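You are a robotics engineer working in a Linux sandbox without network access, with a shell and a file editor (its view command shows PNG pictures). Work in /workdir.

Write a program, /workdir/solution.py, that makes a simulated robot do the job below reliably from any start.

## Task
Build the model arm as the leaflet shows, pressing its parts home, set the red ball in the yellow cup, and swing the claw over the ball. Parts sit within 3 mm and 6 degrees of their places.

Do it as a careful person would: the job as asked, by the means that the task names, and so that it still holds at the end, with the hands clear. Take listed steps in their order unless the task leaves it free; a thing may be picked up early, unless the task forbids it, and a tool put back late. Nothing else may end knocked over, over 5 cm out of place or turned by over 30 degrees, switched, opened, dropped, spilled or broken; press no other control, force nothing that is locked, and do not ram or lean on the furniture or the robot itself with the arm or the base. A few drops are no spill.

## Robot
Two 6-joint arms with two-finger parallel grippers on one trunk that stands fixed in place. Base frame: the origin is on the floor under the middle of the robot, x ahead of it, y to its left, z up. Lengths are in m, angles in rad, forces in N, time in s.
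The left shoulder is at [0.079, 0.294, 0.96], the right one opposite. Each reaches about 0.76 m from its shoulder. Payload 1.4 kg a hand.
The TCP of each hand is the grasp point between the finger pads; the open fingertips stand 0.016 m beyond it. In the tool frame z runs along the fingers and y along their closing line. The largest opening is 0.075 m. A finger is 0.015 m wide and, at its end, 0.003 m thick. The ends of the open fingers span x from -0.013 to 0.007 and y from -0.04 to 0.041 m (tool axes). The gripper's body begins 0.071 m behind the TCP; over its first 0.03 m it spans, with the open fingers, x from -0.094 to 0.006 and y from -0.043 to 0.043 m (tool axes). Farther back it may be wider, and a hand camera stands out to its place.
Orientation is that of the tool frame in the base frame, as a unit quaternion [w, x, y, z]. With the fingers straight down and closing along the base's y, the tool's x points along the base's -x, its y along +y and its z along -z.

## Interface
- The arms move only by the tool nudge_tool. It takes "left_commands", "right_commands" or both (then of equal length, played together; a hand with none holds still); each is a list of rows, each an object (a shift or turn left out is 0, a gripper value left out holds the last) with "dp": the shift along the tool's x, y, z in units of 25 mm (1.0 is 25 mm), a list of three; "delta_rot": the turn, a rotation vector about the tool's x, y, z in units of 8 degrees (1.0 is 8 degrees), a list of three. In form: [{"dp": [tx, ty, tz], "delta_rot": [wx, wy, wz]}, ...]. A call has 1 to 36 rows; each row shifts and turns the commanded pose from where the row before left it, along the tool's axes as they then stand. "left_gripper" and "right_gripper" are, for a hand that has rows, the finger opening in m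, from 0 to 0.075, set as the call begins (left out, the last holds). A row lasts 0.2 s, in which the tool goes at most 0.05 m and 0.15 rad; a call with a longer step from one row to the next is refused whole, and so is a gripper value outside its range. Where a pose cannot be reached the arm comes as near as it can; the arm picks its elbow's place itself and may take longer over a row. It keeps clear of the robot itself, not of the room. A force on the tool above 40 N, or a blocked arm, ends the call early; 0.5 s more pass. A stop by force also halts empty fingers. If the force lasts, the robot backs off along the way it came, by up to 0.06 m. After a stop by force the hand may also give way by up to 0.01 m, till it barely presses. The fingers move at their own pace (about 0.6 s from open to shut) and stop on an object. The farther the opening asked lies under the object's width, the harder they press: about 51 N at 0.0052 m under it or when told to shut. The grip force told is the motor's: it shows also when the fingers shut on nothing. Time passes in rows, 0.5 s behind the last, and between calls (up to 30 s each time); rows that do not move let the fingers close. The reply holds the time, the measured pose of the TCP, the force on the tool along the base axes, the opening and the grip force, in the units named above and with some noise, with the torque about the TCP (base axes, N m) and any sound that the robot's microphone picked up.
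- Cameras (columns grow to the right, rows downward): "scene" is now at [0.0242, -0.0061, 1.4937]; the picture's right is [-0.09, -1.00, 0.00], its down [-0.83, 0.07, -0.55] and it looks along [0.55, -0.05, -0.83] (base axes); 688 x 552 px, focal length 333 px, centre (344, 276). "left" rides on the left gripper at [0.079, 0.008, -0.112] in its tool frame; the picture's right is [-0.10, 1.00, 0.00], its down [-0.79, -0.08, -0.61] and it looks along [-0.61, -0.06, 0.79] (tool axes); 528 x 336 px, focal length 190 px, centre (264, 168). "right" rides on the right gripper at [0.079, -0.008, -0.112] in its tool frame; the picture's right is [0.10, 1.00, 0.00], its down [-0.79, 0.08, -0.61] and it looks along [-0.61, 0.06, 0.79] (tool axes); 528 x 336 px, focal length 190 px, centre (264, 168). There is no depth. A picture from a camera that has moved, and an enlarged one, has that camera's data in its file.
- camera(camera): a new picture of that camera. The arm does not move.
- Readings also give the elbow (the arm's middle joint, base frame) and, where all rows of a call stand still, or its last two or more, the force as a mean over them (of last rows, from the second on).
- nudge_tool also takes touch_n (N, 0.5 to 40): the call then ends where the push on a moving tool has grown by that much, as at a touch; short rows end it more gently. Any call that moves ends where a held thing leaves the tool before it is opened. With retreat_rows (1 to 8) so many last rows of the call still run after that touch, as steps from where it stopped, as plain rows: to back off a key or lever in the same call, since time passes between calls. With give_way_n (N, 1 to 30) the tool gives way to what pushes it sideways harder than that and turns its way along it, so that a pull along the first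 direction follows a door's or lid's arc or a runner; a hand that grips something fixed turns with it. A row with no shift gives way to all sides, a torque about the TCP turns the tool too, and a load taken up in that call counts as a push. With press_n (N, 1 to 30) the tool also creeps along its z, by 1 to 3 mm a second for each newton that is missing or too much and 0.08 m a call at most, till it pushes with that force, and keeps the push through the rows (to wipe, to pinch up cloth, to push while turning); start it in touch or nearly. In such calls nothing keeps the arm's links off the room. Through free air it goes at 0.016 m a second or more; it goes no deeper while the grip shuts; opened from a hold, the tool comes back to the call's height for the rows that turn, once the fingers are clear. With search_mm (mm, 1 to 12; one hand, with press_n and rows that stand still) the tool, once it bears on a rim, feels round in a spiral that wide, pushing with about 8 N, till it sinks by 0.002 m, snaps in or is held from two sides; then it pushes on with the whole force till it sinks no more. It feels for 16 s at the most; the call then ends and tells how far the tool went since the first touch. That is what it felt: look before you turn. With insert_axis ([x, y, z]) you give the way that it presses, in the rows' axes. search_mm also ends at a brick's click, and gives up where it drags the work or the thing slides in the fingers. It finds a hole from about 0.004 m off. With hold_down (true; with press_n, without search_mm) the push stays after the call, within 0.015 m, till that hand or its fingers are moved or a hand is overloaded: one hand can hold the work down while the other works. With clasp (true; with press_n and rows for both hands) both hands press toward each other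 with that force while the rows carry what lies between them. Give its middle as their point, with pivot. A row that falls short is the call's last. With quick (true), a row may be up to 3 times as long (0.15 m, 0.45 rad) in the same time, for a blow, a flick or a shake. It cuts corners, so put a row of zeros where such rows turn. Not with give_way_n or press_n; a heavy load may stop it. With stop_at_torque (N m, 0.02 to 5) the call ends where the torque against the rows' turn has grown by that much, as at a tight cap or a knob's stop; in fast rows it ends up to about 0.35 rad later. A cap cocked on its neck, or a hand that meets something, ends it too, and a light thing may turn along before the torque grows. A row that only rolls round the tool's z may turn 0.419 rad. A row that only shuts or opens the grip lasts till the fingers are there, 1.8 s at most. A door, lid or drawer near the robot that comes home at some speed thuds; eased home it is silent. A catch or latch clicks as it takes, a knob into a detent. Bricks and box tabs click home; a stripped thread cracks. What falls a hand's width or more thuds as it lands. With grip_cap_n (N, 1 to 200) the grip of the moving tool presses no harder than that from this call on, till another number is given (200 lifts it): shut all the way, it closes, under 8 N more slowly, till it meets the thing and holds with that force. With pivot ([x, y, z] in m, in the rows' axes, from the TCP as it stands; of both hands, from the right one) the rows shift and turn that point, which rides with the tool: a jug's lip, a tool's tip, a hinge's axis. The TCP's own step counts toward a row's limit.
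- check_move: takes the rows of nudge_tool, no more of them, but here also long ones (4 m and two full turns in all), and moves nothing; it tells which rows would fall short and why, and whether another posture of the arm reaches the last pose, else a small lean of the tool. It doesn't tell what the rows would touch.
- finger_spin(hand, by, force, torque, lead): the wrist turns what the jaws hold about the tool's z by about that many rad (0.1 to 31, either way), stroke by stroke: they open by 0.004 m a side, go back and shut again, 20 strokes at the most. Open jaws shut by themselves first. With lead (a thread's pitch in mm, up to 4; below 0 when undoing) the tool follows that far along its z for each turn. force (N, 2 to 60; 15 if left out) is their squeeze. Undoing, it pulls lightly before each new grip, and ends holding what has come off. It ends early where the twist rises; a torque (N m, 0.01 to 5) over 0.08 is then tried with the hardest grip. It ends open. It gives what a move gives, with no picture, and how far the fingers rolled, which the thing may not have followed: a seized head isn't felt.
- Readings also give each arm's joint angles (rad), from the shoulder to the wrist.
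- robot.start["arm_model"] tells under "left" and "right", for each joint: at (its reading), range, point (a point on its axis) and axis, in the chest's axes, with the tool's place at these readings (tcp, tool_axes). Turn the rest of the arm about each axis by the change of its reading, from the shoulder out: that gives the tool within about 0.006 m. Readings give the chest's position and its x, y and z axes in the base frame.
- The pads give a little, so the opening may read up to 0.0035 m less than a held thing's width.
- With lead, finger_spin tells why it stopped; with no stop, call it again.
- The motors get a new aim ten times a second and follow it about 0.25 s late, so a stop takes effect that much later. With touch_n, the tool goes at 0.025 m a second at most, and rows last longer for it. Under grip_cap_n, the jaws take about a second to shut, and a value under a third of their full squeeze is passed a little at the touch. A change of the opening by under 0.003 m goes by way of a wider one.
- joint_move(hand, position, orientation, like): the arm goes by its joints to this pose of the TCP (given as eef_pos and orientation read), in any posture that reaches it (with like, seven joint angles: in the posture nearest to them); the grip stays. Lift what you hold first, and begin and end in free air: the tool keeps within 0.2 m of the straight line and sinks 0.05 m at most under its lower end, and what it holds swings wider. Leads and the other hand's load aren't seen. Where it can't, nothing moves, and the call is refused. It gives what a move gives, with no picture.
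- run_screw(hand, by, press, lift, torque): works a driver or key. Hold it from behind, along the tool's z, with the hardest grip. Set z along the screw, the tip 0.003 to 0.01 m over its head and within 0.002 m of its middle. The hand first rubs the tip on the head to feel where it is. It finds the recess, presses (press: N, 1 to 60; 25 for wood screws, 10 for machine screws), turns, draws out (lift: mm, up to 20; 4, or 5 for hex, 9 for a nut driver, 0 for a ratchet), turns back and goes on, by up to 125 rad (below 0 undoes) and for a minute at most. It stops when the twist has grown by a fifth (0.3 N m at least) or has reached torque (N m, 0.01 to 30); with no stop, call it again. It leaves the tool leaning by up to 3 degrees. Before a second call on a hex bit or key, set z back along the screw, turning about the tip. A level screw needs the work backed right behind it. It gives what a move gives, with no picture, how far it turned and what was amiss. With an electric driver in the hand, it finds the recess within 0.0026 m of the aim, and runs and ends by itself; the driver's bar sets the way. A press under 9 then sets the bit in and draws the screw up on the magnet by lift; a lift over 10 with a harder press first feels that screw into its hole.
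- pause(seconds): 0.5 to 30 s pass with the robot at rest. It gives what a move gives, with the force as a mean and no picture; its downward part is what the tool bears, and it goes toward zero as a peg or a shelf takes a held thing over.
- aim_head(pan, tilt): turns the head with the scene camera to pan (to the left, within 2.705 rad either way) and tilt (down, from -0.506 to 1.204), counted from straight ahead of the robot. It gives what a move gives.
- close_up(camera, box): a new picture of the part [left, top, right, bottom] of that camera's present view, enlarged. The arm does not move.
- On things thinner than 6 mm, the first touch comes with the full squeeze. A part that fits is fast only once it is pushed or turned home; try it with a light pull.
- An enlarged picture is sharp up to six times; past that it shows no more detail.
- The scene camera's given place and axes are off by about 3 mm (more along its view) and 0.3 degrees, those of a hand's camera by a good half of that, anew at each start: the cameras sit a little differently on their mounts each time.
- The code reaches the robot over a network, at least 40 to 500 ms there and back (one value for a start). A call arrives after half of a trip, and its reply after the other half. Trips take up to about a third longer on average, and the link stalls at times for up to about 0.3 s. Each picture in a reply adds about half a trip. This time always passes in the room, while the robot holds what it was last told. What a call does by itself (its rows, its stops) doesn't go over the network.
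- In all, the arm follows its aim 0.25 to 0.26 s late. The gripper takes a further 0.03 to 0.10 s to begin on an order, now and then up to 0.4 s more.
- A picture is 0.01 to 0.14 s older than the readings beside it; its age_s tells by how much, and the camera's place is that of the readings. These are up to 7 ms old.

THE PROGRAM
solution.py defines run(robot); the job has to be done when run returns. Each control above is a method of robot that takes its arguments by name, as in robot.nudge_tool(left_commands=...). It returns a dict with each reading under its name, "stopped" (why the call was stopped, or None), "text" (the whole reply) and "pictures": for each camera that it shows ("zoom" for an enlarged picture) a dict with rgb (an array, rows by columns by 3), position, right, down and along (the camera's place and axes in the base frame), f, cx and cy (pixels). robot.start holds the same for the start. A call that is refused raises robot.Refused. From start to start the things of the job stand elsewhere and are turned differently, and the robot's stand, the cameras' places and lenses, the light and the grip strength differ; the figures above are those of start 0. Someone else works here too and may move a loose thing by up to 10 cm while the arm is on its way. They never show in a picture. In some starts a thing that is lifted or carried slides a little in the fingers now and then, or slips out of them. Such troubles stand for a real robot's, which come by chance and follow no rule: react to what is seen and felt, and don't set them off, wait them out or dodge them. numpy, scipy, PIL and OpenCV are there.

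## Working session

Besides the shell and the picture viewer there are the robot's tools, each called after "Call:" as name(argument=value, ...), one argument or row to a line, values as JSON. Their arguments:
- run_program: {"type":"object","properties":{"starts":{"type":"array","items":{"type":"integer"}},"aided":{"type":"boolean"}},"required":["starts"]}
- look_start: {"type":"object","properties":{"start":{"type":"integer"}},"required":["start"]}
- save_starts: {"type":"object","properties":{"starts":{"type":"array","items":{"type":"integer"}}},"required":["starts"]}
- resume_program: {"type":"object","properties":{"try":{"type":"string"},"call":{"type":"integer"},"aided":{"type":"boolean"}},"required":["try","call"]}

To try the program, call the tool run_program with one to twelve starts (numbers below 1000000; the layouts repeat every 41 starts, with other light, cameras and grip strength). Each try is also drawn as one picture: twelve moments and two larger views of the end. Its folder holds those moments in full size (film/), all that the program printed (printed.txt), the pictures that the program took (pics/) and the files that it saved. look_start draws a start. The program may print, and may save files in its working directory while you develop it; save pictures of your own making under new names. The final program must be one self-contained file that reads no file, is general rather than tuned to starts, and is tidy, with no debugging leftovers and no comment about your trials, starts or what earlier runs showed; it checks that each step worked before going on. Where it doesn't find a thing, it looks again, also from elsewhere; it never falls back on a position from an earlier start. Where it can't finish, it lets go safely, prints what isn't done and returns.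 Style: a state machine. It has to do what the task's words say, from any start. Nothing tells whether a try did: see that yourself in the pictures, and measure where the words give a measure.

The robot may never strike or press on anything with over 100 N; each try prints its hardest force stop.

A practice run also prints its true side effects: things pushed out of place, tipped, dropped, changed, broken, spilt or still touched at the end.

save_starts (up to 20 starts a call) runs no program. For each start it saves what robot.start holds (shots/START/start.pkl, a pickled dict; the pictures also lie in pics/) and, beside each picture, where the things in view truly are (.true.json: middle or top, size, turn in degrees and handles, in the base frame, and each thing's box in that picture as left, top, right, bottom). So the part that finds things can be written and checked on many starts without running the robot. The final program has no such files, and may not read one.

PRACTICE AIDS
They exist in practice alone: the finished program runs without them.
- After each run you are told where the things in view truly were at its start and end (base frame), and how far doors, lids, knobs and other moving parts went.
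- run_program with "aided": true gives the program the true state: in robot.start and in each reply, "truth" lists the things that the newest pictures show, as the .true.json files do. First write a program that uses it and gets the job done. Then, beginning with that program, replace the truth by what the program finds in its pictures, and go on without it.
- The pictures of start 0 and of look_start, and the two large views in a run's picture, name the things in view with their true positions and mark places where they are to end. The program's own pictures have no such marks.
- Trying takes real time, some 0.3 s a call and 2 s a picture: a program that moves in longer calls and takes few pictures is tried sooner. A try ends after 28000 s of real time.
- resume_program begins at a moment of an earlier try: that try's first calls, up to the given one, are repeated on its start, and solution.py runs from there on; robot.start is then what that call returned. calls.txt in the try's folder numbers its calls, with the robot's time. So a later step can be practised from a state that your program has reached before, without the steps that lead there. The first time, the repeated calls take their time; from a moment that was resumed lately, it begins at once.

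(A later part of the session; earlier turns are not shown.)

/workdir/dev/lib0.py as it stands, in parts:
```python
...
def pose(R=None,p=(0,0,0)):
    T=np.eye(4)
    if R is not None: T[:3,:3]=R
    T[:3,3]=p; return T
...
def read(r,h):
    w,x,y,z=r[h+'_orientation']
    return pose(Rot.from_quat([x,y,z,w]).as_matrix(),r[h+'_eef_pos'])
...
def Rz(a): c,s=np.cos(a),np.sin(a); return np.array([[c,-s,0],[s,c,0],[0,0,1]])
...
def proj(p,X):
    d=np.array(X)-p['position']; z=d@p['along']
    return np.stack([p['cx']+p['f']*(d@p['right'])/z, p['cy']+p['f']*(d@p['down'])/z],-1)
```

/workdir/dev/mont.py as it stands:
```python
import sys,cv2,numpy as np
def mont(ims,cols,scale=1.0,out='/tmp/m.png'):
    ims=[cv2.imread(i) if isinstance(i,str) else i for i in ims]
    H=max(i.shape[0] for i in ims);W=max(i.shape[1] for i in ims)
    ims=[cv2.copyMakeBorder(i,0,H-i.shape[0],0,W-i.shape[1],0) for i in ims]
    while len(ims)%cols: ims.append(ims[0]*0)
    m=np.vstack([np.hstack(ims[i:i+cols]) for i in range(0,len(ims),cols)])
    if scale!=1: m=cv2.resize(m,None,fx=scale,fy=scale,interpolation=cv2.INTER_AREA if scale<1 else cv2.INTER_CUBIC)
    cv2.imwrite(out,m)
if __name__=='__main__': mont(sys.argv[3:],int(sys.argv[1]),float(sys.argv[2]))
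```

View /tmp/m.png

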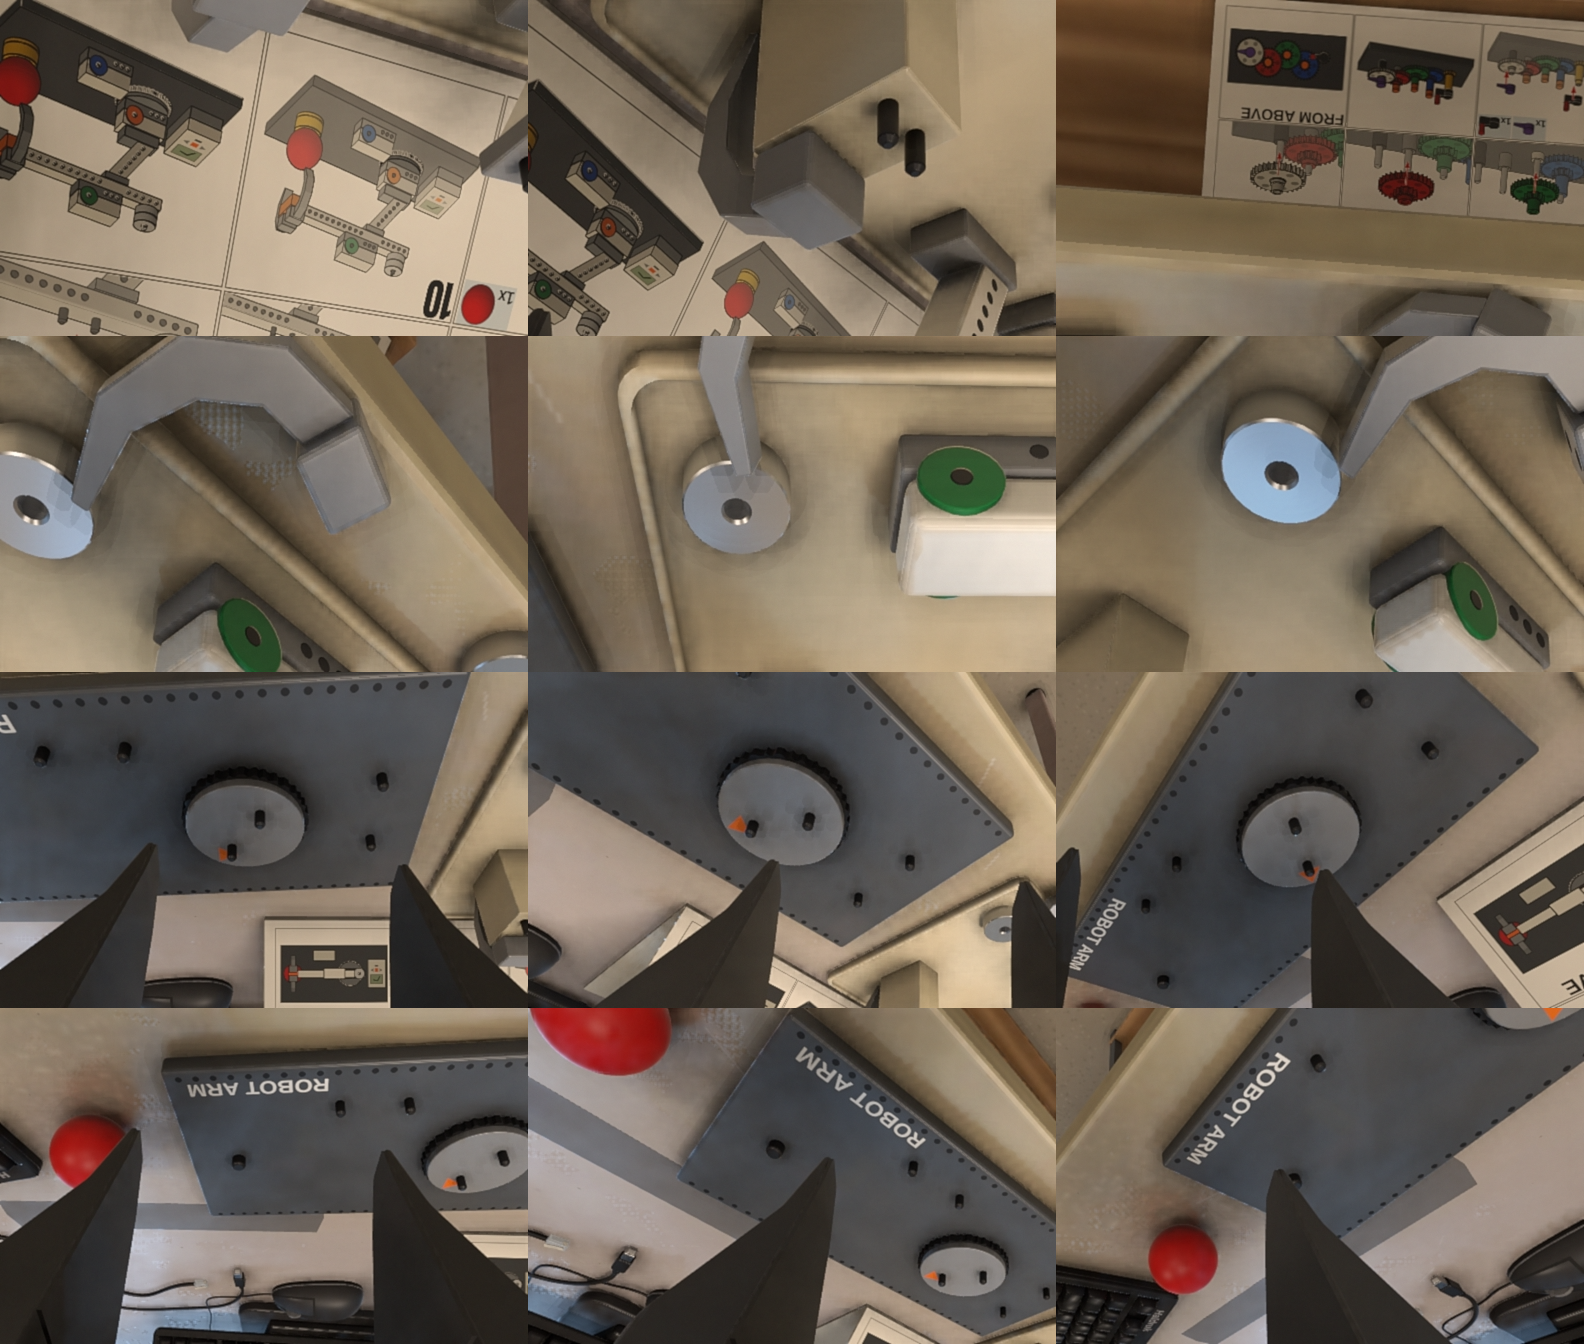

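```bash
cd /workdir; cat > dev/meas.py <<'E'
import sys,json,cv2; sys.path.insert(0,'dev')
from lib0 import *
from mont import mont
def load(fn):
    p={k:(np.array(v) if isinstance(v,list) else v) for k,v in json.load(open(fn+'.json')).items()}
    p['rgb']=cv2.imread(fn+'.png')[:,:,::-1].copy(); return p
def rect(p,T,o,ex,ey,xr,yr,s=6):
    xs=np.arange(xr[0],xr[1],1/s); ys=np.arange(yr[1],yr[0],-1/s)
    X,Y=np.meshgrid(xs,ys); P=(np.array(o)+X[...,None]*np.array(ex)+Y[...,None]*np.array(ey))/1000
    uv=proj(p,P@T[:3,:3].T+T[:3,3]).astype(np.float32)-0.5
    im=cv2.remap(p['rgb'][:,:,::-1],uv[...,0],uv[...,1],cv2.INTER_CUBIC).copy()
    for x in range(int(np.ceil(xr[0]/10))*10,xr[1],10):
        u=int((x-xr[0])*s); im[::4,u]=(255,0,255); cv2.putText(im,str(x),(u+2,10),0,0.35,(0,0,255))
    for y in range(int(np.ceil(yr[0]/10))*10+10*(yr[0]%10==0),yr[1],10):
        v=int((yr[1]-y)*s); im[v,::4]=(255,0,255); cv2.putText(im,str(y),(0,v-2),0,0.35,(0,0,255))
    return im
def TT(x,y,z,yaw): return pose(Rz(np.radians(yaw)),[x,y,z])
if __name__=='__main__':
    p=load('runs/003_start0/pics/014_zoom')
    a=rect(p,TT(.517,-.199,.74,-85),[0,0,10],[1,0,0],[0,1,0],(-160,160),(-90,90),4)
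    mont([a],1)
E
python3 dev/meas.py
```

```text
(no output)
```

View /tmp/m.png

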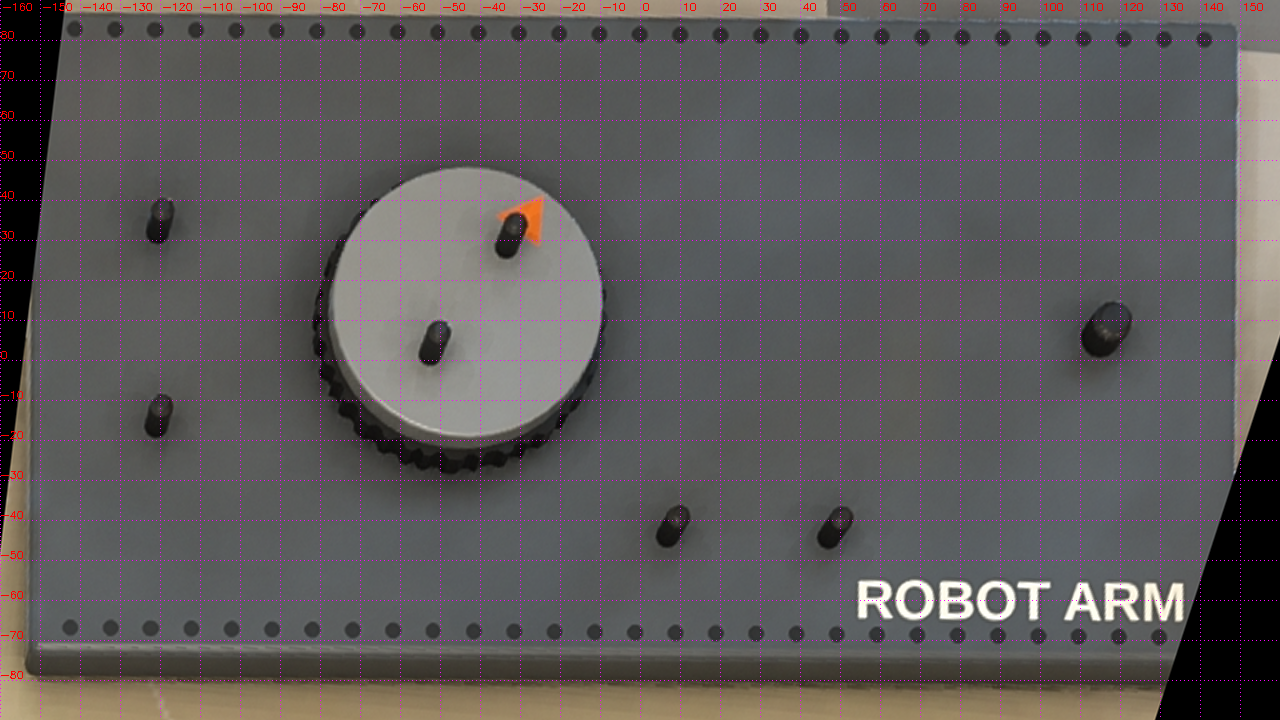

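```bash
cd /workdir; cat > /tmp/a.py <<'E'
import sys; sys.path.insert(0,'dev')
from meas import *
p=load('runs/003_start0/pics/012_zoom'); q=load('runs/003_start0/pics/013_zoom')
for a in (p,q): a['position']=a['position']+np.array([-0.004,-0.0015,-0.004])
X,Y,Z=np.eye(3)
ims=[rect(p,TT(.575,.33,.745,-90),[0,0,32],X,Y,(-40,40),(-42,42)),
rect(p,TT(.554,.239,.745,-90),[0,0,32],X,Y,(-40,40),(-42,42)),
rect(p,TT(.554,.239,.745,-90),[0,-13,0],X,Z,(-40,40),(-20,64)),
rect(q,TT(.608,.147,.745,-90),[0,-8,0],X,Z,(-40,40),(-4,90)),
rect(q,TT(.608,.147,.745,-90),[0,0,75],X,Y,(-40,40),(-42,42)),
rect(q,TT(.576,.028,.745,-90),[0,0,53],X,Y,(-40,40),(-42,52)),
]
mont(ims,3); a=cv2.imread('/tmp/m.png')
b=rect(p,TT(.476,.252,.745,-90),[0,0,14],X,Y,(-120,120),(-32,32))
cv2.imwrite('/tmp/m.png',np.vstack([a,b]))
E
python3 /tmp/a.py
```

```text
(no output)
```

View /tmp/m.png

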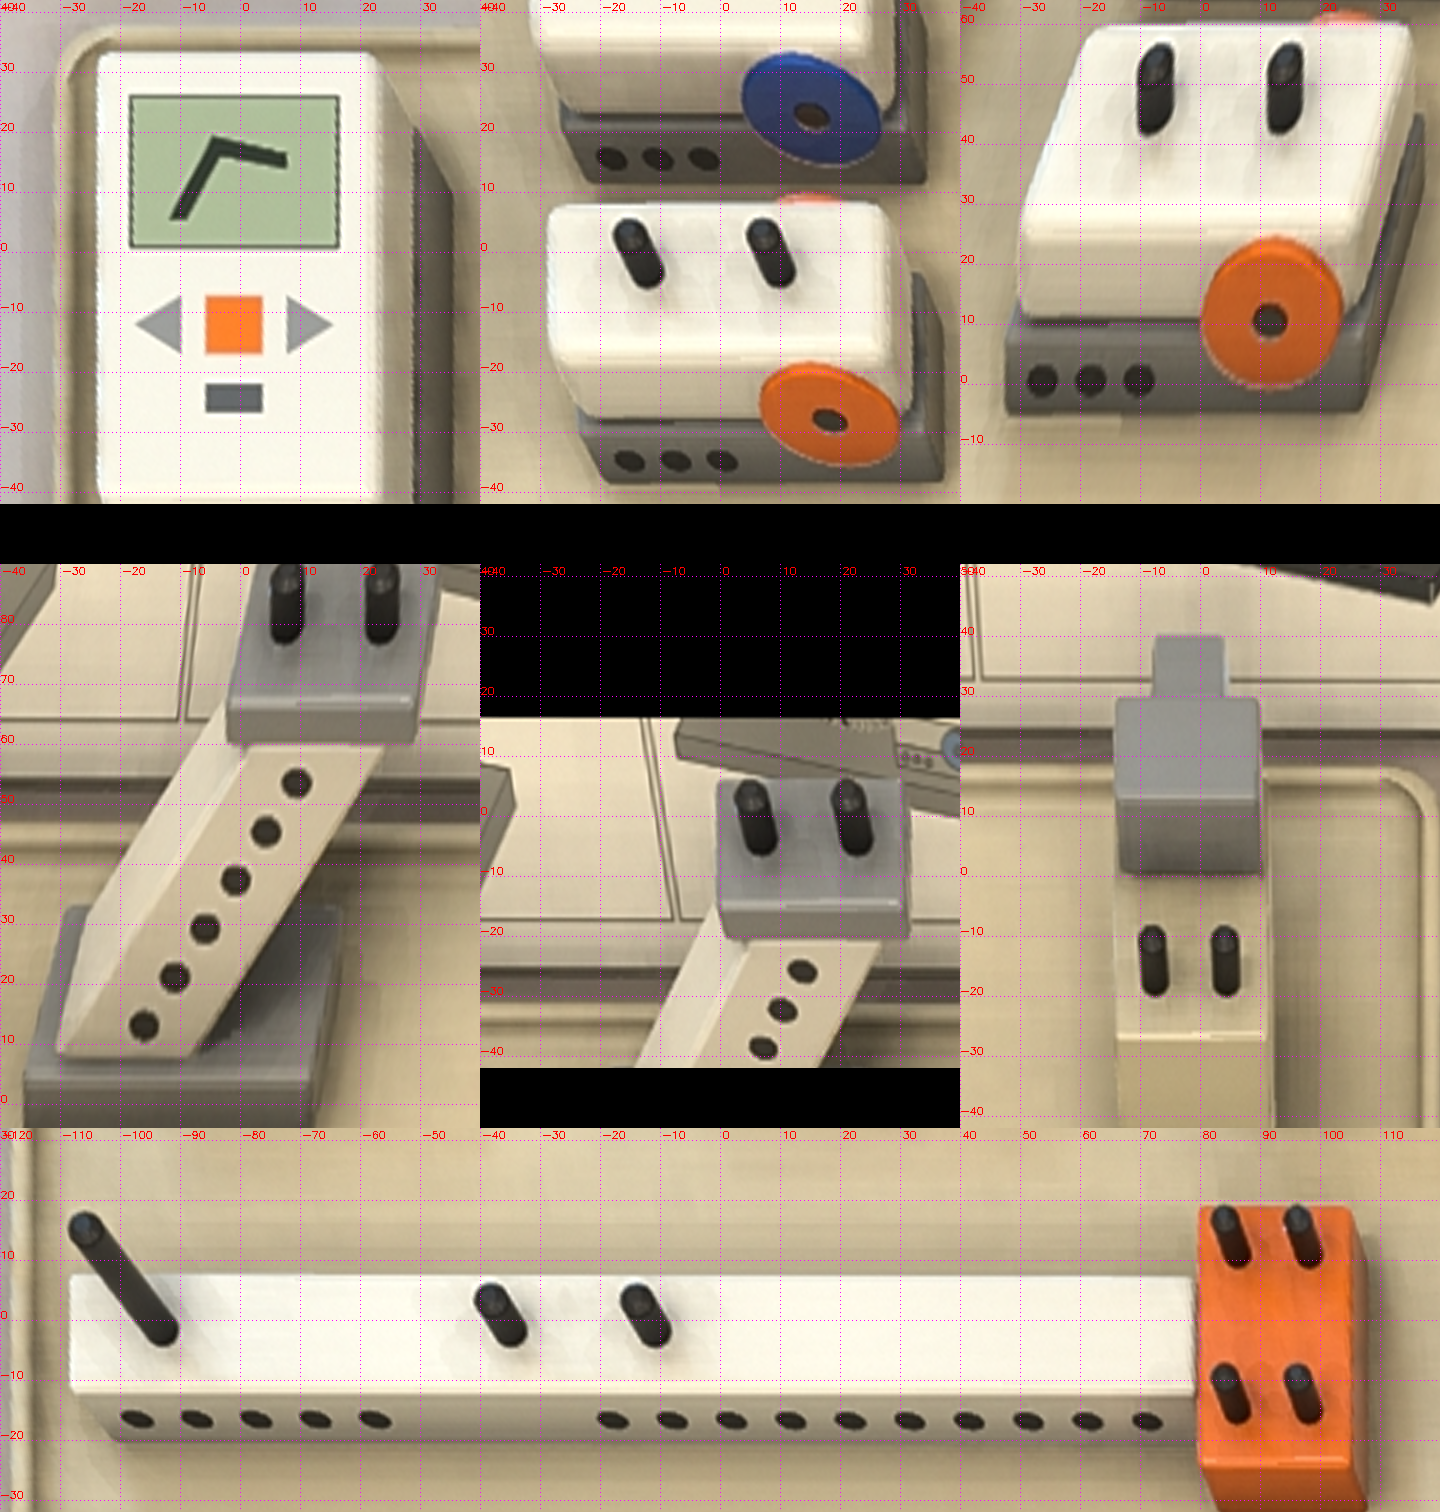

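```bash
cd /workdir; mkdir -p src; cat > src/a_geometry.py <<'E'
import itertools

import cv2
import numpy as np
from scipy.spatial import ConvexHull

cv2.setNumThreads(1)

MM = 0.001
DEG = np.pi / 180
EX, EY, EZ = np.eye(3)


# ---------------------------------------------------------------------------------------------
# Poses
# ---------------------------------------------------------------------------------------------

def rot(vector):
    """Rotation matrix of a rotation vector."""
    return cv2.Rodrigues(np.asarray(vector, float))[0]


def rotvec(matrix):
    """Rotation vector of a rotation matrix."""
    skew = np.array([matrix[2, 1] - matrix[1, 2], matrix[0, 2] - matrix[2, 0],
                     matrix[1, 0] - matrix[0, 1]]) / 2
    sine, cosine = np.linalg.norm(skew), (np.trace(matrix) - 1) / 2
    if cosine < -0.99:
        return cv2.Rodrigues(np.ascontiguousarray(matrix))[0].ravel()
    return skew * np.arctan2(sine, cosine) / max(sine, 1e-12)


def pose(place=(0, 0, 0), turn=None):
    T = np.eye(4)
    T[:3, 3] = place
    if turn is not None:
        T[:3, :3] = turn
    return T


def flat_pose(x, y, z, yaw=0.0):
    return pose((x, y, z), rot(EZ * yaw))


def inverse(T):
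    return pose(-T[:3, :3].T @ T[:3, 3], T[:3, :3].T)


def apply(T, points):
    return np.asarray(points) @ T[:3, :3].T + T[:3, 3]


def shifted(T, by):
    return pose(by) @ T


def twist(step, centre):
    """The motion that shifts by step[:3] and turns by step[3:] about centre."""
    turn = rot(step[3:])
    return pose(centre - turn @ centre + step[:3], turn)


def gap(A, B):
    """Shift and turn, in base axes, that lead from pose A to pose B."""
    return np.r_[B[:3, 3] - A[:3, 3], rotvec(B[:3, :3] @ A[:3, :3].T)]


def between(A, B, share):
    step = gap(A, B) * share
    return pose(A[:3, 3] + step[:3], rot(step[3:]) @ A[:3, :3])


def unit(vectors):
    return vectors / np.maximum(np.linalg.norm(vectors, axis=-1, keepdims=True), 1e-12)


def norm(vector):
    return float(np.linalg.norm(vector))


def yaw_of(T):
    return np.arctan2(T[1, 0], T[0, 0])


E
cat > src/b_shapes.py <<'E'
# ---------------------------------------------------------------------------------------------
# Shapes: convex solids with sampled edges, and flat marks on their faces
# ---------------------------------------------------------------------------------------------

COLOURS = {
    "white": (215, 210, 200), "grey": (90, 88, 85), "slate": (75, 79, 83), "black": (28, 27, 27),
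    "silver": (140, 140, 140), "steel": (150, 158, 170), "orange": (215, 95, 30),
    "blue": (35, 55, 125), "green": (35, 115, 50), "yellow": (205, 150, 25), "red": (200, 30, 30),
    "beige": (190, 172, 135), "screen": (145, 165, 125), "dot": (45, 45, 45), "amber": (140, 95, 12),
}
DESK_COLOUR = (178, 162, 135)
SIDE_VIEW = np.array([EX, EZ, -EY]).T


def ring(x, y, radius, corners=24):
    """Polygon that stands for a circle."""
    angles = np.arange(corners) * 2 * np.pi / corners
    radius = radius * 2 / (1 + np.cos(np.pi / corners))
    return np.c_[x + radius * np.cos(angles), y + radius * np.sin(angles)]


def rectangle(x0, x1, y0, y1):
    return np.array([(x0, y0), (x1, y0), (x1, y1), (x0, y1)], float)


class Shape:
    """A rigid thing. It is described in mm and kept in m."""

    def __init__(self, spacing=2.0):
        self.spacing = spacing
        self.solids = []
        self.rows = []
        self.ball = 0.0

    def edge(self, start, end, normals, fillet, kind, colour):
        count = int(norm(end - start) / self.spacing + 1.137)
        for share in (np.arange(count) + 0.5) / count:
            self.rows.append(np.r_[(start + share * (end - start)) * MM, unit(end - start), normals[0],
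                                   normals[1], fillet * MM, kind, len(self.solids), COLOURS[colour]])

    def solid(self, corners, normals, fillet, colour):
        corners = np.asarray(corners) * MM
        middle = (corners.min(0) + corners.max(0)) / 2
        self.solids.append({
            "normals": normals, "offsets": (corners @ normals.T).max(0) + fillet * MM,
            "middle": middle, "radius": np.linalg.norm(corners - middle, axis=1).max() + fillet * MM,
            "corners": corners, "fillet": fillet * MM, "colour": COLOURS[colour]})

    def hull(self, corners, colour):
        """A solid that hides and blocks, but whose edges are not looked for."""
        normals = np.unique(ConvexHull(corners).equations[:, :3].round(5), axis=0)
        self.solid(corners, normals, 0.0, colour)

    def prism(self, polygon, low, high, colour, fillet=0.0, axes=np.eye(3)):
        """A counter-clockwise convex polygon drawn out along the third of the axes."""
        polygon = np.asarray(polygon, float)
        sides = unit(np.roll(polygon, -1, 0) - polygon)[:, ::-1] * (1, -1)
        before = np.roll(sides, 1, 0)
        polygon = polygon - fillet * (sides + before) / (1 + (sides * before).sum(1))[:, None]
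        foot, top = (np.c_[polygon, np.full(len(polygon), z)] @ axes.T
                     for z in (low + fillet, high - fillet))
        sides, up = sides @ axes[:, :2].T, axes[:, 2]
        for i in range(len(polygon)):
            j = (i + 1) % len(polygon)
            self.edge(foot[i], foot[j], (sides[i], -up), fillet, SHARP, colour)
            self.edge(top[i], top[j], (sides[i], up), fillet, SHARP, colour)
            kind = SMOOTH if sides[i] @ sides[i - 1] > 0.85 else SHARP
            self.edge(foot[i], top[i], (sides[i - 1], sides[i]), fillet, kind, colour)
        self.solid(np.r_[foot, top], np.r_[sides, [up, -up]], fillet, colour)

    def box(self, x0, x1, y0, y1, z0, z1, colour, fillet=0.0):
        self.prism(rectangle(x0, x1, y0, y1), z0, z1, colour, fillet)

    def peg(self, x, y, z, height=10.0, radius=2.5):
        self.prism(ring(x, y, radius, 12), z - 1.5, z + height, "black", 1.5)

    def mark(self, polygon, level, colour, axes=np.eye(3), side=1):
        """A flat mark on a face that looks along (or, with side -1, against) the third axis."""
        corners = np.c_[polygon, np.full(len(polygon), side * level)] @ axes.T
        corners = corners[::side]
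        for start, end in zip(corners, np.roll(corners, -1, 0)):
            self.edge(start, end, (side * axes[:, 2],) * 2, 0.0, MARK, colour)

    def side_marks(self, places, level, radius=2.5, colour="black"):
        for (x, z), side in itertools.product(places, (1, -1)):
            self.mark(ring(x, z, radius, 10), level, colour, SIDE_VIEW, side)

    def done(self):
        self.edges = np.array(self.rows).reshape(-1, 18)
        corners = np.concatenate([solid["corners"] for solid in self.solids])
        self.middle = (corners.min(0) + corners.max(0)) / 2
        self.radius = max(norm(s["middle"] - self.middle) + s["radius"] for s in self.solids)
        return self

    def cast(self, origin, rays):
        """Distance to the first hit of each unit ray from origin, and the solid that it hits."""
        depth, which = np.full(len(rays), np.inf), np.full(len(rays), -1)
        for index, solid in enumerate(self.solids):
            towards = solid["middle"] - origin
            near = np.flatnonzero(towards @ towards - (rays @ towards) ** 2 < solid["radius"] ** 2)
            if not len(near):
                continue
            slope = rays[near] @ solid["normals"].T
            reach = (solid["offsets"] - solid["normals"] @ origin) / np.where(slope == 0, 1e-12, slope)
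            enter = np.where(slope < 0, reach, 0).max(1)
            hit = (enter < np.where(slope >= 0, reach, np.inf).min(1)) & (enter < depth[near])
            depth[near[hit]], which[near[hit]] = enter[hit], index
        return depth, which

    def distance(self, points):
        """Lower bound of the distance from each point to the shape, below zero inside."""
        return np.min([(points @ s["normals"].T - s["offsets"]).max(1) for s in self.solids], axis=0)

    def contour(self, eye):
        """The edge samples that can show from eye: rows of the table, points and outward normals."""
        table = self.edges
        if self.ball:
            sight = unit(eye - self.middle)
            across = unit(np.cross(sight, (0.3, 0.5, 0.1)))
            circle = ring(0, 0, 1, 60) @ np.array([across, np.cross(sight, across)])
            sine = self.ball / norm(eye - self.middle)
            out = unit(circle) * np.sqrt(1 - sine ** 2) + sight * sine
            table = np.zeros((60, 18))
            table[:, 3:6], table[:, 13], table[:, 15:] = np.cross(sight, circle), SMOOTH, self.solids[0]["colour"]
            return table, self.middle + self.ball * out, out, np.ones(60, bool)
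        sight = unit(eye - table[:, :3])
        first, second = (table[:, 6:9] * sight).sum(1), (table[:, 9:12] * sight).sum(1)
        rim = (first > 0) != (second > 0)
        keep = rim | ((np.minimum(first, second) > 0.12) & (table[:, 13] != SMOOTH))
        table, sight, rim = table[keep], sight[keep], rim[keep]
        mean = unit(table[:, 6:9] + table[:, 9:12])
        out = unit(np.cross(table[:, 3:6], sight))
        out *= np.where(rim & ((out * mean).sum(1) < 0), -1, 1)[:, None]
        return table, table[:, :3] + table[:, 12:13] * np.where(rim[:, None], out, mean), out, rim


SHARP, SMOOTH, MARK = 0, 1, 2


class Body:
    """A shape at a pose."""

    def __init__(self, name, shape, T=None):
        self.name, self.shape, self.T = name, shape, T

    @property
    def middle(self):
        return apply(self.T, self.shape.middle)

    def at(self, T):
        return Body(self.name, self.shape, T)


E
cat > src/d_vision.py <<'E'
# ---------------------------------------------------------------------------------------------
# Vision: matching the edges of shapes with the edges in a picture
# ---------------------------------------------------------------------------------------------

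class View:
    """A picture with its camera; T is the camera's pose."""

    def __init__(self, picture):
        self.rgb = np.asarray(picture["rgb"], np.uint8)
        axes = np.array([picture["right"], picture["down"], picture["along"]], float).T
        left, _, right = np.linalg.svd(axes)
        self.T = pose(picture["position"], left @ right)
        self.f = picture["f"]
        self.centre = np.array([picture["cx"], picture["cy"]]) - 0.5
        self.size = np.array(self.rgb.shape[1::-1])

    @property
    def eye(self):
        return self.T[:3, 3]

    def project(self, points):
        local = (points - self.eye) @ self.T[:3, :3]
        return self.centre + self.f * local[..., :2] / np.maximum(local[..., 2:], 1e-3)

    def rays(self, pixels):
        flat = (pixels - self.centre) / self.f
        return unit(np.concatenate([flat, np.ones_like(flat[..., :1])], -1)) @ self.T[:3, :3].T

    def on_plane(self, pixels, height):
        rays = self.rays(np.asarray(pixels, float))
        return self.eye + rays * (height - self.eye[2]) / np.minimum(rays[..., 2:], -1e-3)

    def inside(self, pixels, margin=0):
        return ((pixels >= margin) & (pixels <= self.size - 1 - margin)).all(-1)

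    def sample(self, pixels):
        """Colours at a two-dimensional array of pixels."""
        return cv2.remap(self.rgb, pixels.astype(np.float32), None, cv2.INTER_LINEAR,
                         borderMode=cv2.BORDER_REPLICATE).astype(np.float32)

    def cast(self, bodies, pixels):
        """Distance, colour and index of the body that each pixel should show."""
        rays = self.rays(pixels)
        depth, owner = np.full(len(rays), np.inf), np.full(len(rays), -1)
        colour = np.tile(np.array(DESK_COLOUR, float), (len(rays), 1))
        for index, body in enumerate(bodies):
            towards = body.middle - self.eye
            near = np.flatnonzero(towards @ towards - (rays @ towards) ** 2 < body.shape.radius ** 2)
            if len(near):
                reach, which = body.shape.cast(apply(inverse(body.T), self.eye), rays[near] @ body.T[:3, :3])
                hit = reach < depth[near]
                depth[near[hit]], owner[near[hit]] = reach[hit], index
                colour[near[hit]] = np.array([s["colour"] for s in body.shape.solids])[which[hit]]
        return depth, colour, owner


class Outline:
    """The visible edge samples of some bodies, with the change of colour expected across each."""

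    def __init__(self, view, bodies, others=(), most=900, clip=True):
        parts = []
        for index, body in enumerate(bodies):
            table, points, out, rim = body.shape.contour(apply(inverse(body.T), view.eye))
            parts.append(np.c_[apply(body.T, points), out @ body.T[:3, :3].T, rim, table[:, 12:],
                               np.full(len(rim), index), np.arange(len(rim))])
        rows = np.concatenate(parts)
        ahead = (rows[:, :3] - view.eye) @ view.T[:3, 2] > 0.03
        rows = rows[ahead & (view.inside(view.project(rows[:, :3]), 3) | (not clip))]
        if len(rows) > 2 * most:
            rows = rows[np.random.default_rng(0).permutation(len(rows))[:2 * most]]
        points, out, rim, mark = rows[:, :3], rows[:, 3:6], rows[:, 6] > 0, rows[:, 8] == MARK
        pixels = view.project(points)
        normals = unit(view.project(points + 1e-4 * out) - pixels)
        reach = np.linalg.norm(points - view.eye, axis=1)
        aside = np.clip(0.9 * MM * view.f / reach, 1.5, 4)[:, None] * normals
        depth, colour, owner = view.cast(list(bodies) + list(others), np.r_[pixels - aside, pixels + aside])
        depth, colour, owner = depth.reshape(2, -1), colour.reshape(2, -1, 3), owner.reshape(2, -1)
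        slack = np.where(mark, 6 * MM, 3.5 * MM + 2 * rows[:, 7])
        seen = (depth > reach - slack).all(0) & (owner[0] == rows[:, 13])
        seen &= mark | (colour[0] == rows[:, 10:13]).all(1)
        seen &= ~mark | ((owner[1] == rows[:, 13]) & (colour[0] == colour[1]).all(1)
                         & (np.abs(depth.mean(0) - reach) < 0.7 * MM))
        change = np.log(colour[1] + 20) - np.log(rows[:, 10:13] + 20)
        size = np.linalg.norm(change, axis=1)
        flush = (size == 0) & (np.abs(depth[1] - reach) < slack)
        seen &= ~(flush & (rim | (rows[:, 7] > 2 * MM)))
        self.points, self.pixels, self.normals = points[seen], pixels[seen], normals[seen]
        self.body, self.row = rows[seen, 13].astype(int), rows[seen, 14].astype(int)
        self.signed = size[seen] > 0.62
        self.change = unit(change[seen])
        self.weight = np.where(mark, 1.0, np.where(flush, 0.3, np.where(size > 0.62, 0.7, 0.4)))[seen]

    def __len__(self):
        return len(self.points)

    def candidates(self, view, reach):
        """Offsets and strengths of the best three edges on a short line across each sample."""
        steps = np.arange(-reach - 2, reach + 3)
        line = self.pixels[:, None] + steps[None, :, None] * self.normals[:, None]
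        along = self.normals[:, None, ::-1] * (1, -1)
        profile = (view.sample(line - along) + view.sample(line) + view.sample(line + along)) / 3
        slope = profile[:, 2:] - profile[:, :-2]
        slope[:, 1:-1] = 0.25 * slope[:, :-2] + 0.5 * slope[:, 1:-1] + 0.25 * slope[:, 2:]
        score = np.where(self.signed[:, None], np.einsum("ijk,ik->ij", slope, self.change),
                         np.linalg.norm(slope, axis=2))
        before, here, after = score[:, :-2], score[:, 1:-1], score[:, 2:]
        contrast = here / (profile[:, 2:-2].mean(2) + 30)
        strength = np.where((here >= before) & (here > after), np.clip((contrast - 0.04) / 0.16, 0, 1), 0)
        offset = steps[2:-2] + np.clip((after - before) / (4 * here - 2 * before - 2 * after + 1e-6), -1, 1)
        best = np.argsort(-strength * np.abs(contrast), axis=1)[:, :3]
        return np.take_along_axis(offset, best, 1), np.take_along_axis(strength, best, 1)

    def jacobian(self, view, centre):
        """Pixels that each sample moves along its normal for a twist about centre."""
        local = (self.points - view.eye) @ view.T[:3, :3]
        pull = np.c_[self.normals, -(self.normals * local[:, :2]).sum(1) / local[:, 2]]
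        pull = (pull * view.f / local[:, 2:]) @ view.T[:3, :3].T
        return np.c_[pull, np.cross(self.points - centre, pull)]


def spread(shift, turn, axes=np.eye(3)):
    """Information matrix of a pose known to shift (mm) and turn (degrees) along the given axes."""
    sigma = np.r_[np.broadcast_to(shift, 3) * MM, np.broadcast_to(turn, 3) * DEG]
    both = np.kron(np.eye(2), axes)
    return both @ np.diag(sigma ** -2.0) @ both.T


class Fit:
    """The motion that lays bodies onto their pictures, and how well they then match."""

    EDGE_NOISE = 2.0

    def __init__(self, views, bodies, others, centre, prior, reaches=(8, 4, 3), start=np.zeros(6)):
        self.step, self.centre = np.array(start, float), centre
        self.match, self.count, self.information = 0.0, 0, prior
        self.matches = np.zeros(len(bodies))
        for reach in reaches:
            moved = [body.at(self.motion @ body.T) for body in bodies]
            lines = []
            for view in views:
                outline = Outline(view, moved, others)
                if len(outline):
                    lines.append((outline.jacobian(view, centre + self.step[:3]), outline.weight,
                                  outline.body, *outline.candidates(view, reach)))
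            if not lines:
                self.match = 0.0
                return
            self.solve(prior, reach, *map(np.concatenate, zip(*lines)))

    def solve(self, prior, reach, jacobian, weight, body, offsets, strengths):
        change = np.zeros(6)
        for width in np.geomspace(max(reach / 2, 0.8), max(reach / 5, 0.8), 6):
            errors = offsets - (jacobian @ change)[:, None]
            belief = strengths * np.exp(-0.5 * (errors / width) ** 2)
            belief *= (weight / (belief.sum(1) + 0.2) / self.EDGE_NOISE ** 2)[:, None]
            self.information = prior + (jacobian.T * belief.sum(1)) @ jacobian
            change = change + np.linalg.solve(
                self.information, jacobian.T @ (belief * errors).sum(1) - prior @ (self.step + change))
        self.step = np.r_[self.step[:3] + change[:3], rotvec(rot(change[3:]) @ rot(self.step[3:]))]
        found = weight * (strengths * (np.abs(offsets - (jacobian @ change)[:, None]) < 1.3)).max(1)
        self.match, self.count = found.sum() / weight.sum(), len(weight)
        self.counts = np.bincount(body, weight, len(self.matches))
        self.matches = np.bincount(body, found, len(self.matches)) / (self.counts + 1e-9)

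    @property
    def motion(self):
        return twist(self.step, self.centre)


E
cat > dev/cad.py <<'E'
import json,os
P=dict(
 m_gx=30,m_gy=13,m_gz=14,m_gr=1.2,m_wx=29,m_wy=12,m_wz0=12,m_wr=3,m_hx=15,m_hz=16,m_hr=11.5,m_hy=14,m_hd=3,m_x0=-24,m_dx=8,m_z=5.5,m_p0=-10,m_p1=12,
 c_gz=14,c_wx=23,c_wy=37,c_wz0=12,c_wr=3,c_dx=17.5,c_d0=5,c_d1=30,c_s=4.8,c_sy=-8,c_r0=-22.5,c_r1=-17.5,c_t0=8.8,c_t1=16.5,
 s_f0=-32.5,s_f1=15.5,s_fz=10,s_t0=0.5,s_t1=32.5,s_ty=11,s_tz=68,s_p0=8.5,s_p1=24.5,s_by=8,s_b0=-28,s_b1=-6,s_b2=6,s_b3=28,s_hx=-13,s_hz=17.5,s_dx=5,s_dz=8.1,
 b_x1=81,b_y=10,b_z=14,b_hz=16,b_h0=0,b_pin=-91.5,b_p0=-33,b_p1=-9,b_jx=94,b_jd=6,b_jy=13,b_hx=-96,b_hz2=7,b_top=44,b_pegh=10,
 u_in=15,w_r=14.8,w_h=3.5,
 j_y0=-10,j_y1=10,j_z=16,j_x=6,j_a0=9,j_a1=14,j_a2=9,j_a3=3,j_b0=29,j_b1=6,j_b2=20,j_b3=-2,j_c0=36,j_c1=-22,j_c2=25,j_c3=-22,j_d0=24,j_d1=-51,j_d2=20,j_d3=-49,
 a_z=10,a_dy=74,a_dr=2.2,a_cx=-118,a_cy=24,a_m0=8,a_m1=48,a_my=-50,a_ux=115,a_ur=4.5,a_uh=8,a_pegh=10,
 t_r=34,t_z=20,t_z0=16,t_g=35.5,t_p0=-12,t_p1=20,t_pegh=10,t_a0=22,t_a1=32,t_aw=6,
 d_x=13,d_y=22,d_z=53,d_ox=152,d_oy=36,d_rim=8,d_w=4,
)
if os.path.exists('dev/cad.json'): P.update(json.load(open('dev/cad.json')))
def build(n,P):
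    globals().update(P); s=Shape()
    if n in('blue','green','orange'):
        s.box(-m_gx,m_gx,-m_gy,m_gy,0,m_gz,'grey',m_gr); s.box(-m_wx,m_wx,-m_wy,m_wy,m_wz0,32,'white',m_wr)
        s.prism(ring(m_hx,m_hz,m_hr),-m_hy,m_hy,n,0.3,SIDE_VIEW); s.side_marks([(m_hx,m_hz)],m_hy,m_hd,'dot')
        s.side_marks([(m_x0+i*m_dx,m_z) for i in range(3)],m_gy)
        if n=='orange': s.peg(m_p0,0,32); s.peg(m_p1,0,32)
    if n=='controller':
        s.box(-24,24,-38,38,0,c_gz,'grey',1.2); s.box(-c_wx,c_wx,-c_wy,c_wy,c_wz0,32,'white',c_wr)
        s.mark(rectangle(-c_dx,c_dx,c_d0,c_d1),32,'grey'); s.mark(rectangle(-c_s,c_s,c_sy-c_s,c_sy+c_s),32,'orange'); s.mark(rectangle(-c_s,c_s,c_r0,c_r1),32,'grey')
        s.mark([(c_t0,c_sy-c_s),(c_t1,c_sy),(c_t0,c_sy+c_s)],32,'silver'); s.mark([(-c_t0,c_sy+c_s),(-c_t1,c_sy),(-c_t0,c_sy-c_s)],32,'silver')
    if n=='strut':
        s.box(s_f0,s_f1,-12,12,0,s_fz,'grey',1); s.box(s_t0,s_t1,-s_ty,s_ty,s_tz,75,'silver',1); s.peg(s_p0,0,75); s.peg(s_p1,0,75)
        s.prism([(s_b0,10),(s_b1,10),(s_b3,68),(s_b2,68)],-s_by,s_by,'white',0,SIDE_VIEW); s.side_marks([(s_hx+i*s_dx,s_hz+i*s_dz) for i in range(6)],s_by)
    if n=='boom':
        s.box(-107,b_x1,-b_y,b_y,0,b_z,'white',0.6); s.box(b_x1,107,-22,22,b_h0,b_hz,'orange',0.8)
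        s.peg(b_pin,0,b_z,b_top-b_z); s.peg(b_p0,0,b_z,b_pegh); s.peg(b_p1,0,b_z,b_pegh)
        for a in(-1,1):
            for b in(-1,1): s.peg(b_jx+a*b_jd,b*b_jy,b_hz,b_pegh,2.25)
        s.side_marks([(b_hx+10*i,b_hz2) for i in range(18) if i not in(5,6,7)],b_y)
    if n=='cup':
        s.prism(ring(0,0,20,36),0,20,'yellow',0.5); s.mark(ring(0,0,u_in,36),20,'amber')
    if n=='weight':
        s.prism(ring(0,0,w_r,36),0,11,'steel',0.5); s.mark(ring(0,0,w_h,16),11,'grey')
    if n=='jaw':
        s.box(-12,12,j_y0,j_y1,0,j_z,'silver',0.8); ax=np.array([EY,EZ,EX]).T
        o=[(j_a0,j_a1),(j_b0,j_b1),(j_c0,j_c1),(j_d0,j_d1)]; i=[(j_a2,j_a3),(j_b2,j_b3),(j_c2,j_c3),(j_d2,j_d3)]
        for k in range(3): s.prism([o[k],i[k],i[k+1],o[k+1]],-j_x,j_x,'silver',0,ax)
    if n=='base':
        s.spacing=3; s.box(-150,150,-80,80,0,a_z,'slate',1.5)
        for i in range(29):
            for y in(-a_dy,a_dy): s.mark(ring(-140+10*i,y,a_dr,8),a_z,'black')
        for x,y in((a_cx,a_cy),(a_cx,-a_cy),(a_m0,a_my),(a_m1,a_my)): s.peg(x,y,a_z,a_pegh)
        s.peg(a_ux,0,a_z,a_uh,a_ur)
        s.prism(ring(-45,0,t_g,36),a_z,t_z0,'black'); s.prism(ring(-45,0,t_r,48),t_z0,t_z,'silver',0.6)
        c,d=np.cos(55*DEG),np.sin(55*DEG)
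        for p in(t_p0,t_p1): s.peg(-45+c*p,d*p,t_z,t_pegh)
        s.mark([(-45+c*x-d*y,d*x+c*y) for x,y in((t_a0,-t_aw),(t_a1,0),(t_a0,t_aw))],t_z,'orange')
    if n=='stand':
        s.box(-d_x,d_x,-d_y,d_y,0,d_z,'beige',0.6)
        for a in(-1,1):
            for b in(-1,1): s.peg(a*b_jd,b*b_jy,d_z,b_pegh,2.25)
    return s.done()
E
cat > dev/vis.py <<'E'
import sys,json,pickle,glob,os
for f in ('a_geometry','b_shapes','d_vision'): exec(open(f'/workdir/src/{f}.py').read())
exec(open('/workdir/dev/cad.py').read())
sys.path.insert(0,'/workdir/dev')
from mont import mont
np.set_printoptions(precision=2,suppress=True,linewidth=200)
def load(fn):
    p=json.load(open(fn+'.json')); p['rgb']=cv2.imread(fn+'.png')[:,:,::-1].copy(); return View(p)
def draw(v,bodies,others=(),s=2,crop=None,im=None):
    o=Outline(v,bodies,others,most=4000)
    im=cv2.resize(v.rgb[:,:,::-1],None,fx=s,fy=s,interpolation=cv2.INTER_CUBIC)
    for p,sg in zip(o.pixels,o.signed): cv2.circle(im,tuple(np.round(((p+.5)*s-.5)*16).astype(int)),14,(0,255,0) if sg else (255,0,255),-1,cv2.LINE_AA,4)
    if crop and len(o):
        a=np.maximum((o.pixels.min(0)-crop)*s,0).astype(int); b=((o.pixels.max(0)+crop)*s).astype(int); im=im[a[1]:b[1],a[0]:b[0]]
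    return im
E
cat > /tmp/a.py <<'E'
exec(open('dev/vis.py').read())
import time
S={n:build(n,P) for n in 'blue green orange controller strut boom cup weight jaw base stand'.split()}
def B(n,x,y,z,yaw): return Body(n,S[n],flat_pose(x,y,z,yaw*DEG))
W=[B('controller',.575,.33,.745,-90),B('blue',.606,.242,.745,-90),B('orange',.554,.239,.745,-90),B('cup',.545,.155,.745,0),B('strut',.608,.147,.745,-90),B('boom',.476,.252,.745,-90),B('green',.472,.087,.745,-90),B('weight',.474,.013,.745,0),B('weight',.419,.149,.74,0),B('stand',.576,.028,.745,-90),B('jaw',.589,.028,.798,-90),B('base',.517,-.199,.74,-85)]
ims=[]
for fn in ('012','013','014'):
    v=load(f'runs/003_start0/pics/{fn}_zoom'); t=time.time()
    f=Fit([v],W,[],v.eye.copy(),spread(4,.4),(20,12,6,3)); print(f.step[:3]*1000,f.step[3:]/DEG,f.match,f.matches,time.time()-t)
    ims.append(draw(v,[b.at(f.motion@b.T) for b in W],s=1.3))
mont(ims,2)
E
python3 /tmp/a.py
```

```text
[ 1.88  0.43 -1.27] [ 0.23 -0.11  0.05] 0.6548245135347706 [0.71 0.66 0.63 0.97 0.72 0.52 0.72 0.   0.58 0.   0.   0.  ] 0.14345836639404297
[-0.33 -1.19 -0.34] [ 0.34 -0.18  0.03] 0.6801283279013879 [0.   0.69 0.77 0.96 0.69 0.62 0.65 0.65 0.72 0.71 0.58 0.01] 0.12642717361450195
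[3.84 3.76 6.63] [ 0.2  -0.01 -0.4 ] 0.7127366985204237 [0.   0.   0.   0.   0.   0.   0.   0.   0.   0.   0.   0.71] 0.09994125366210938
```

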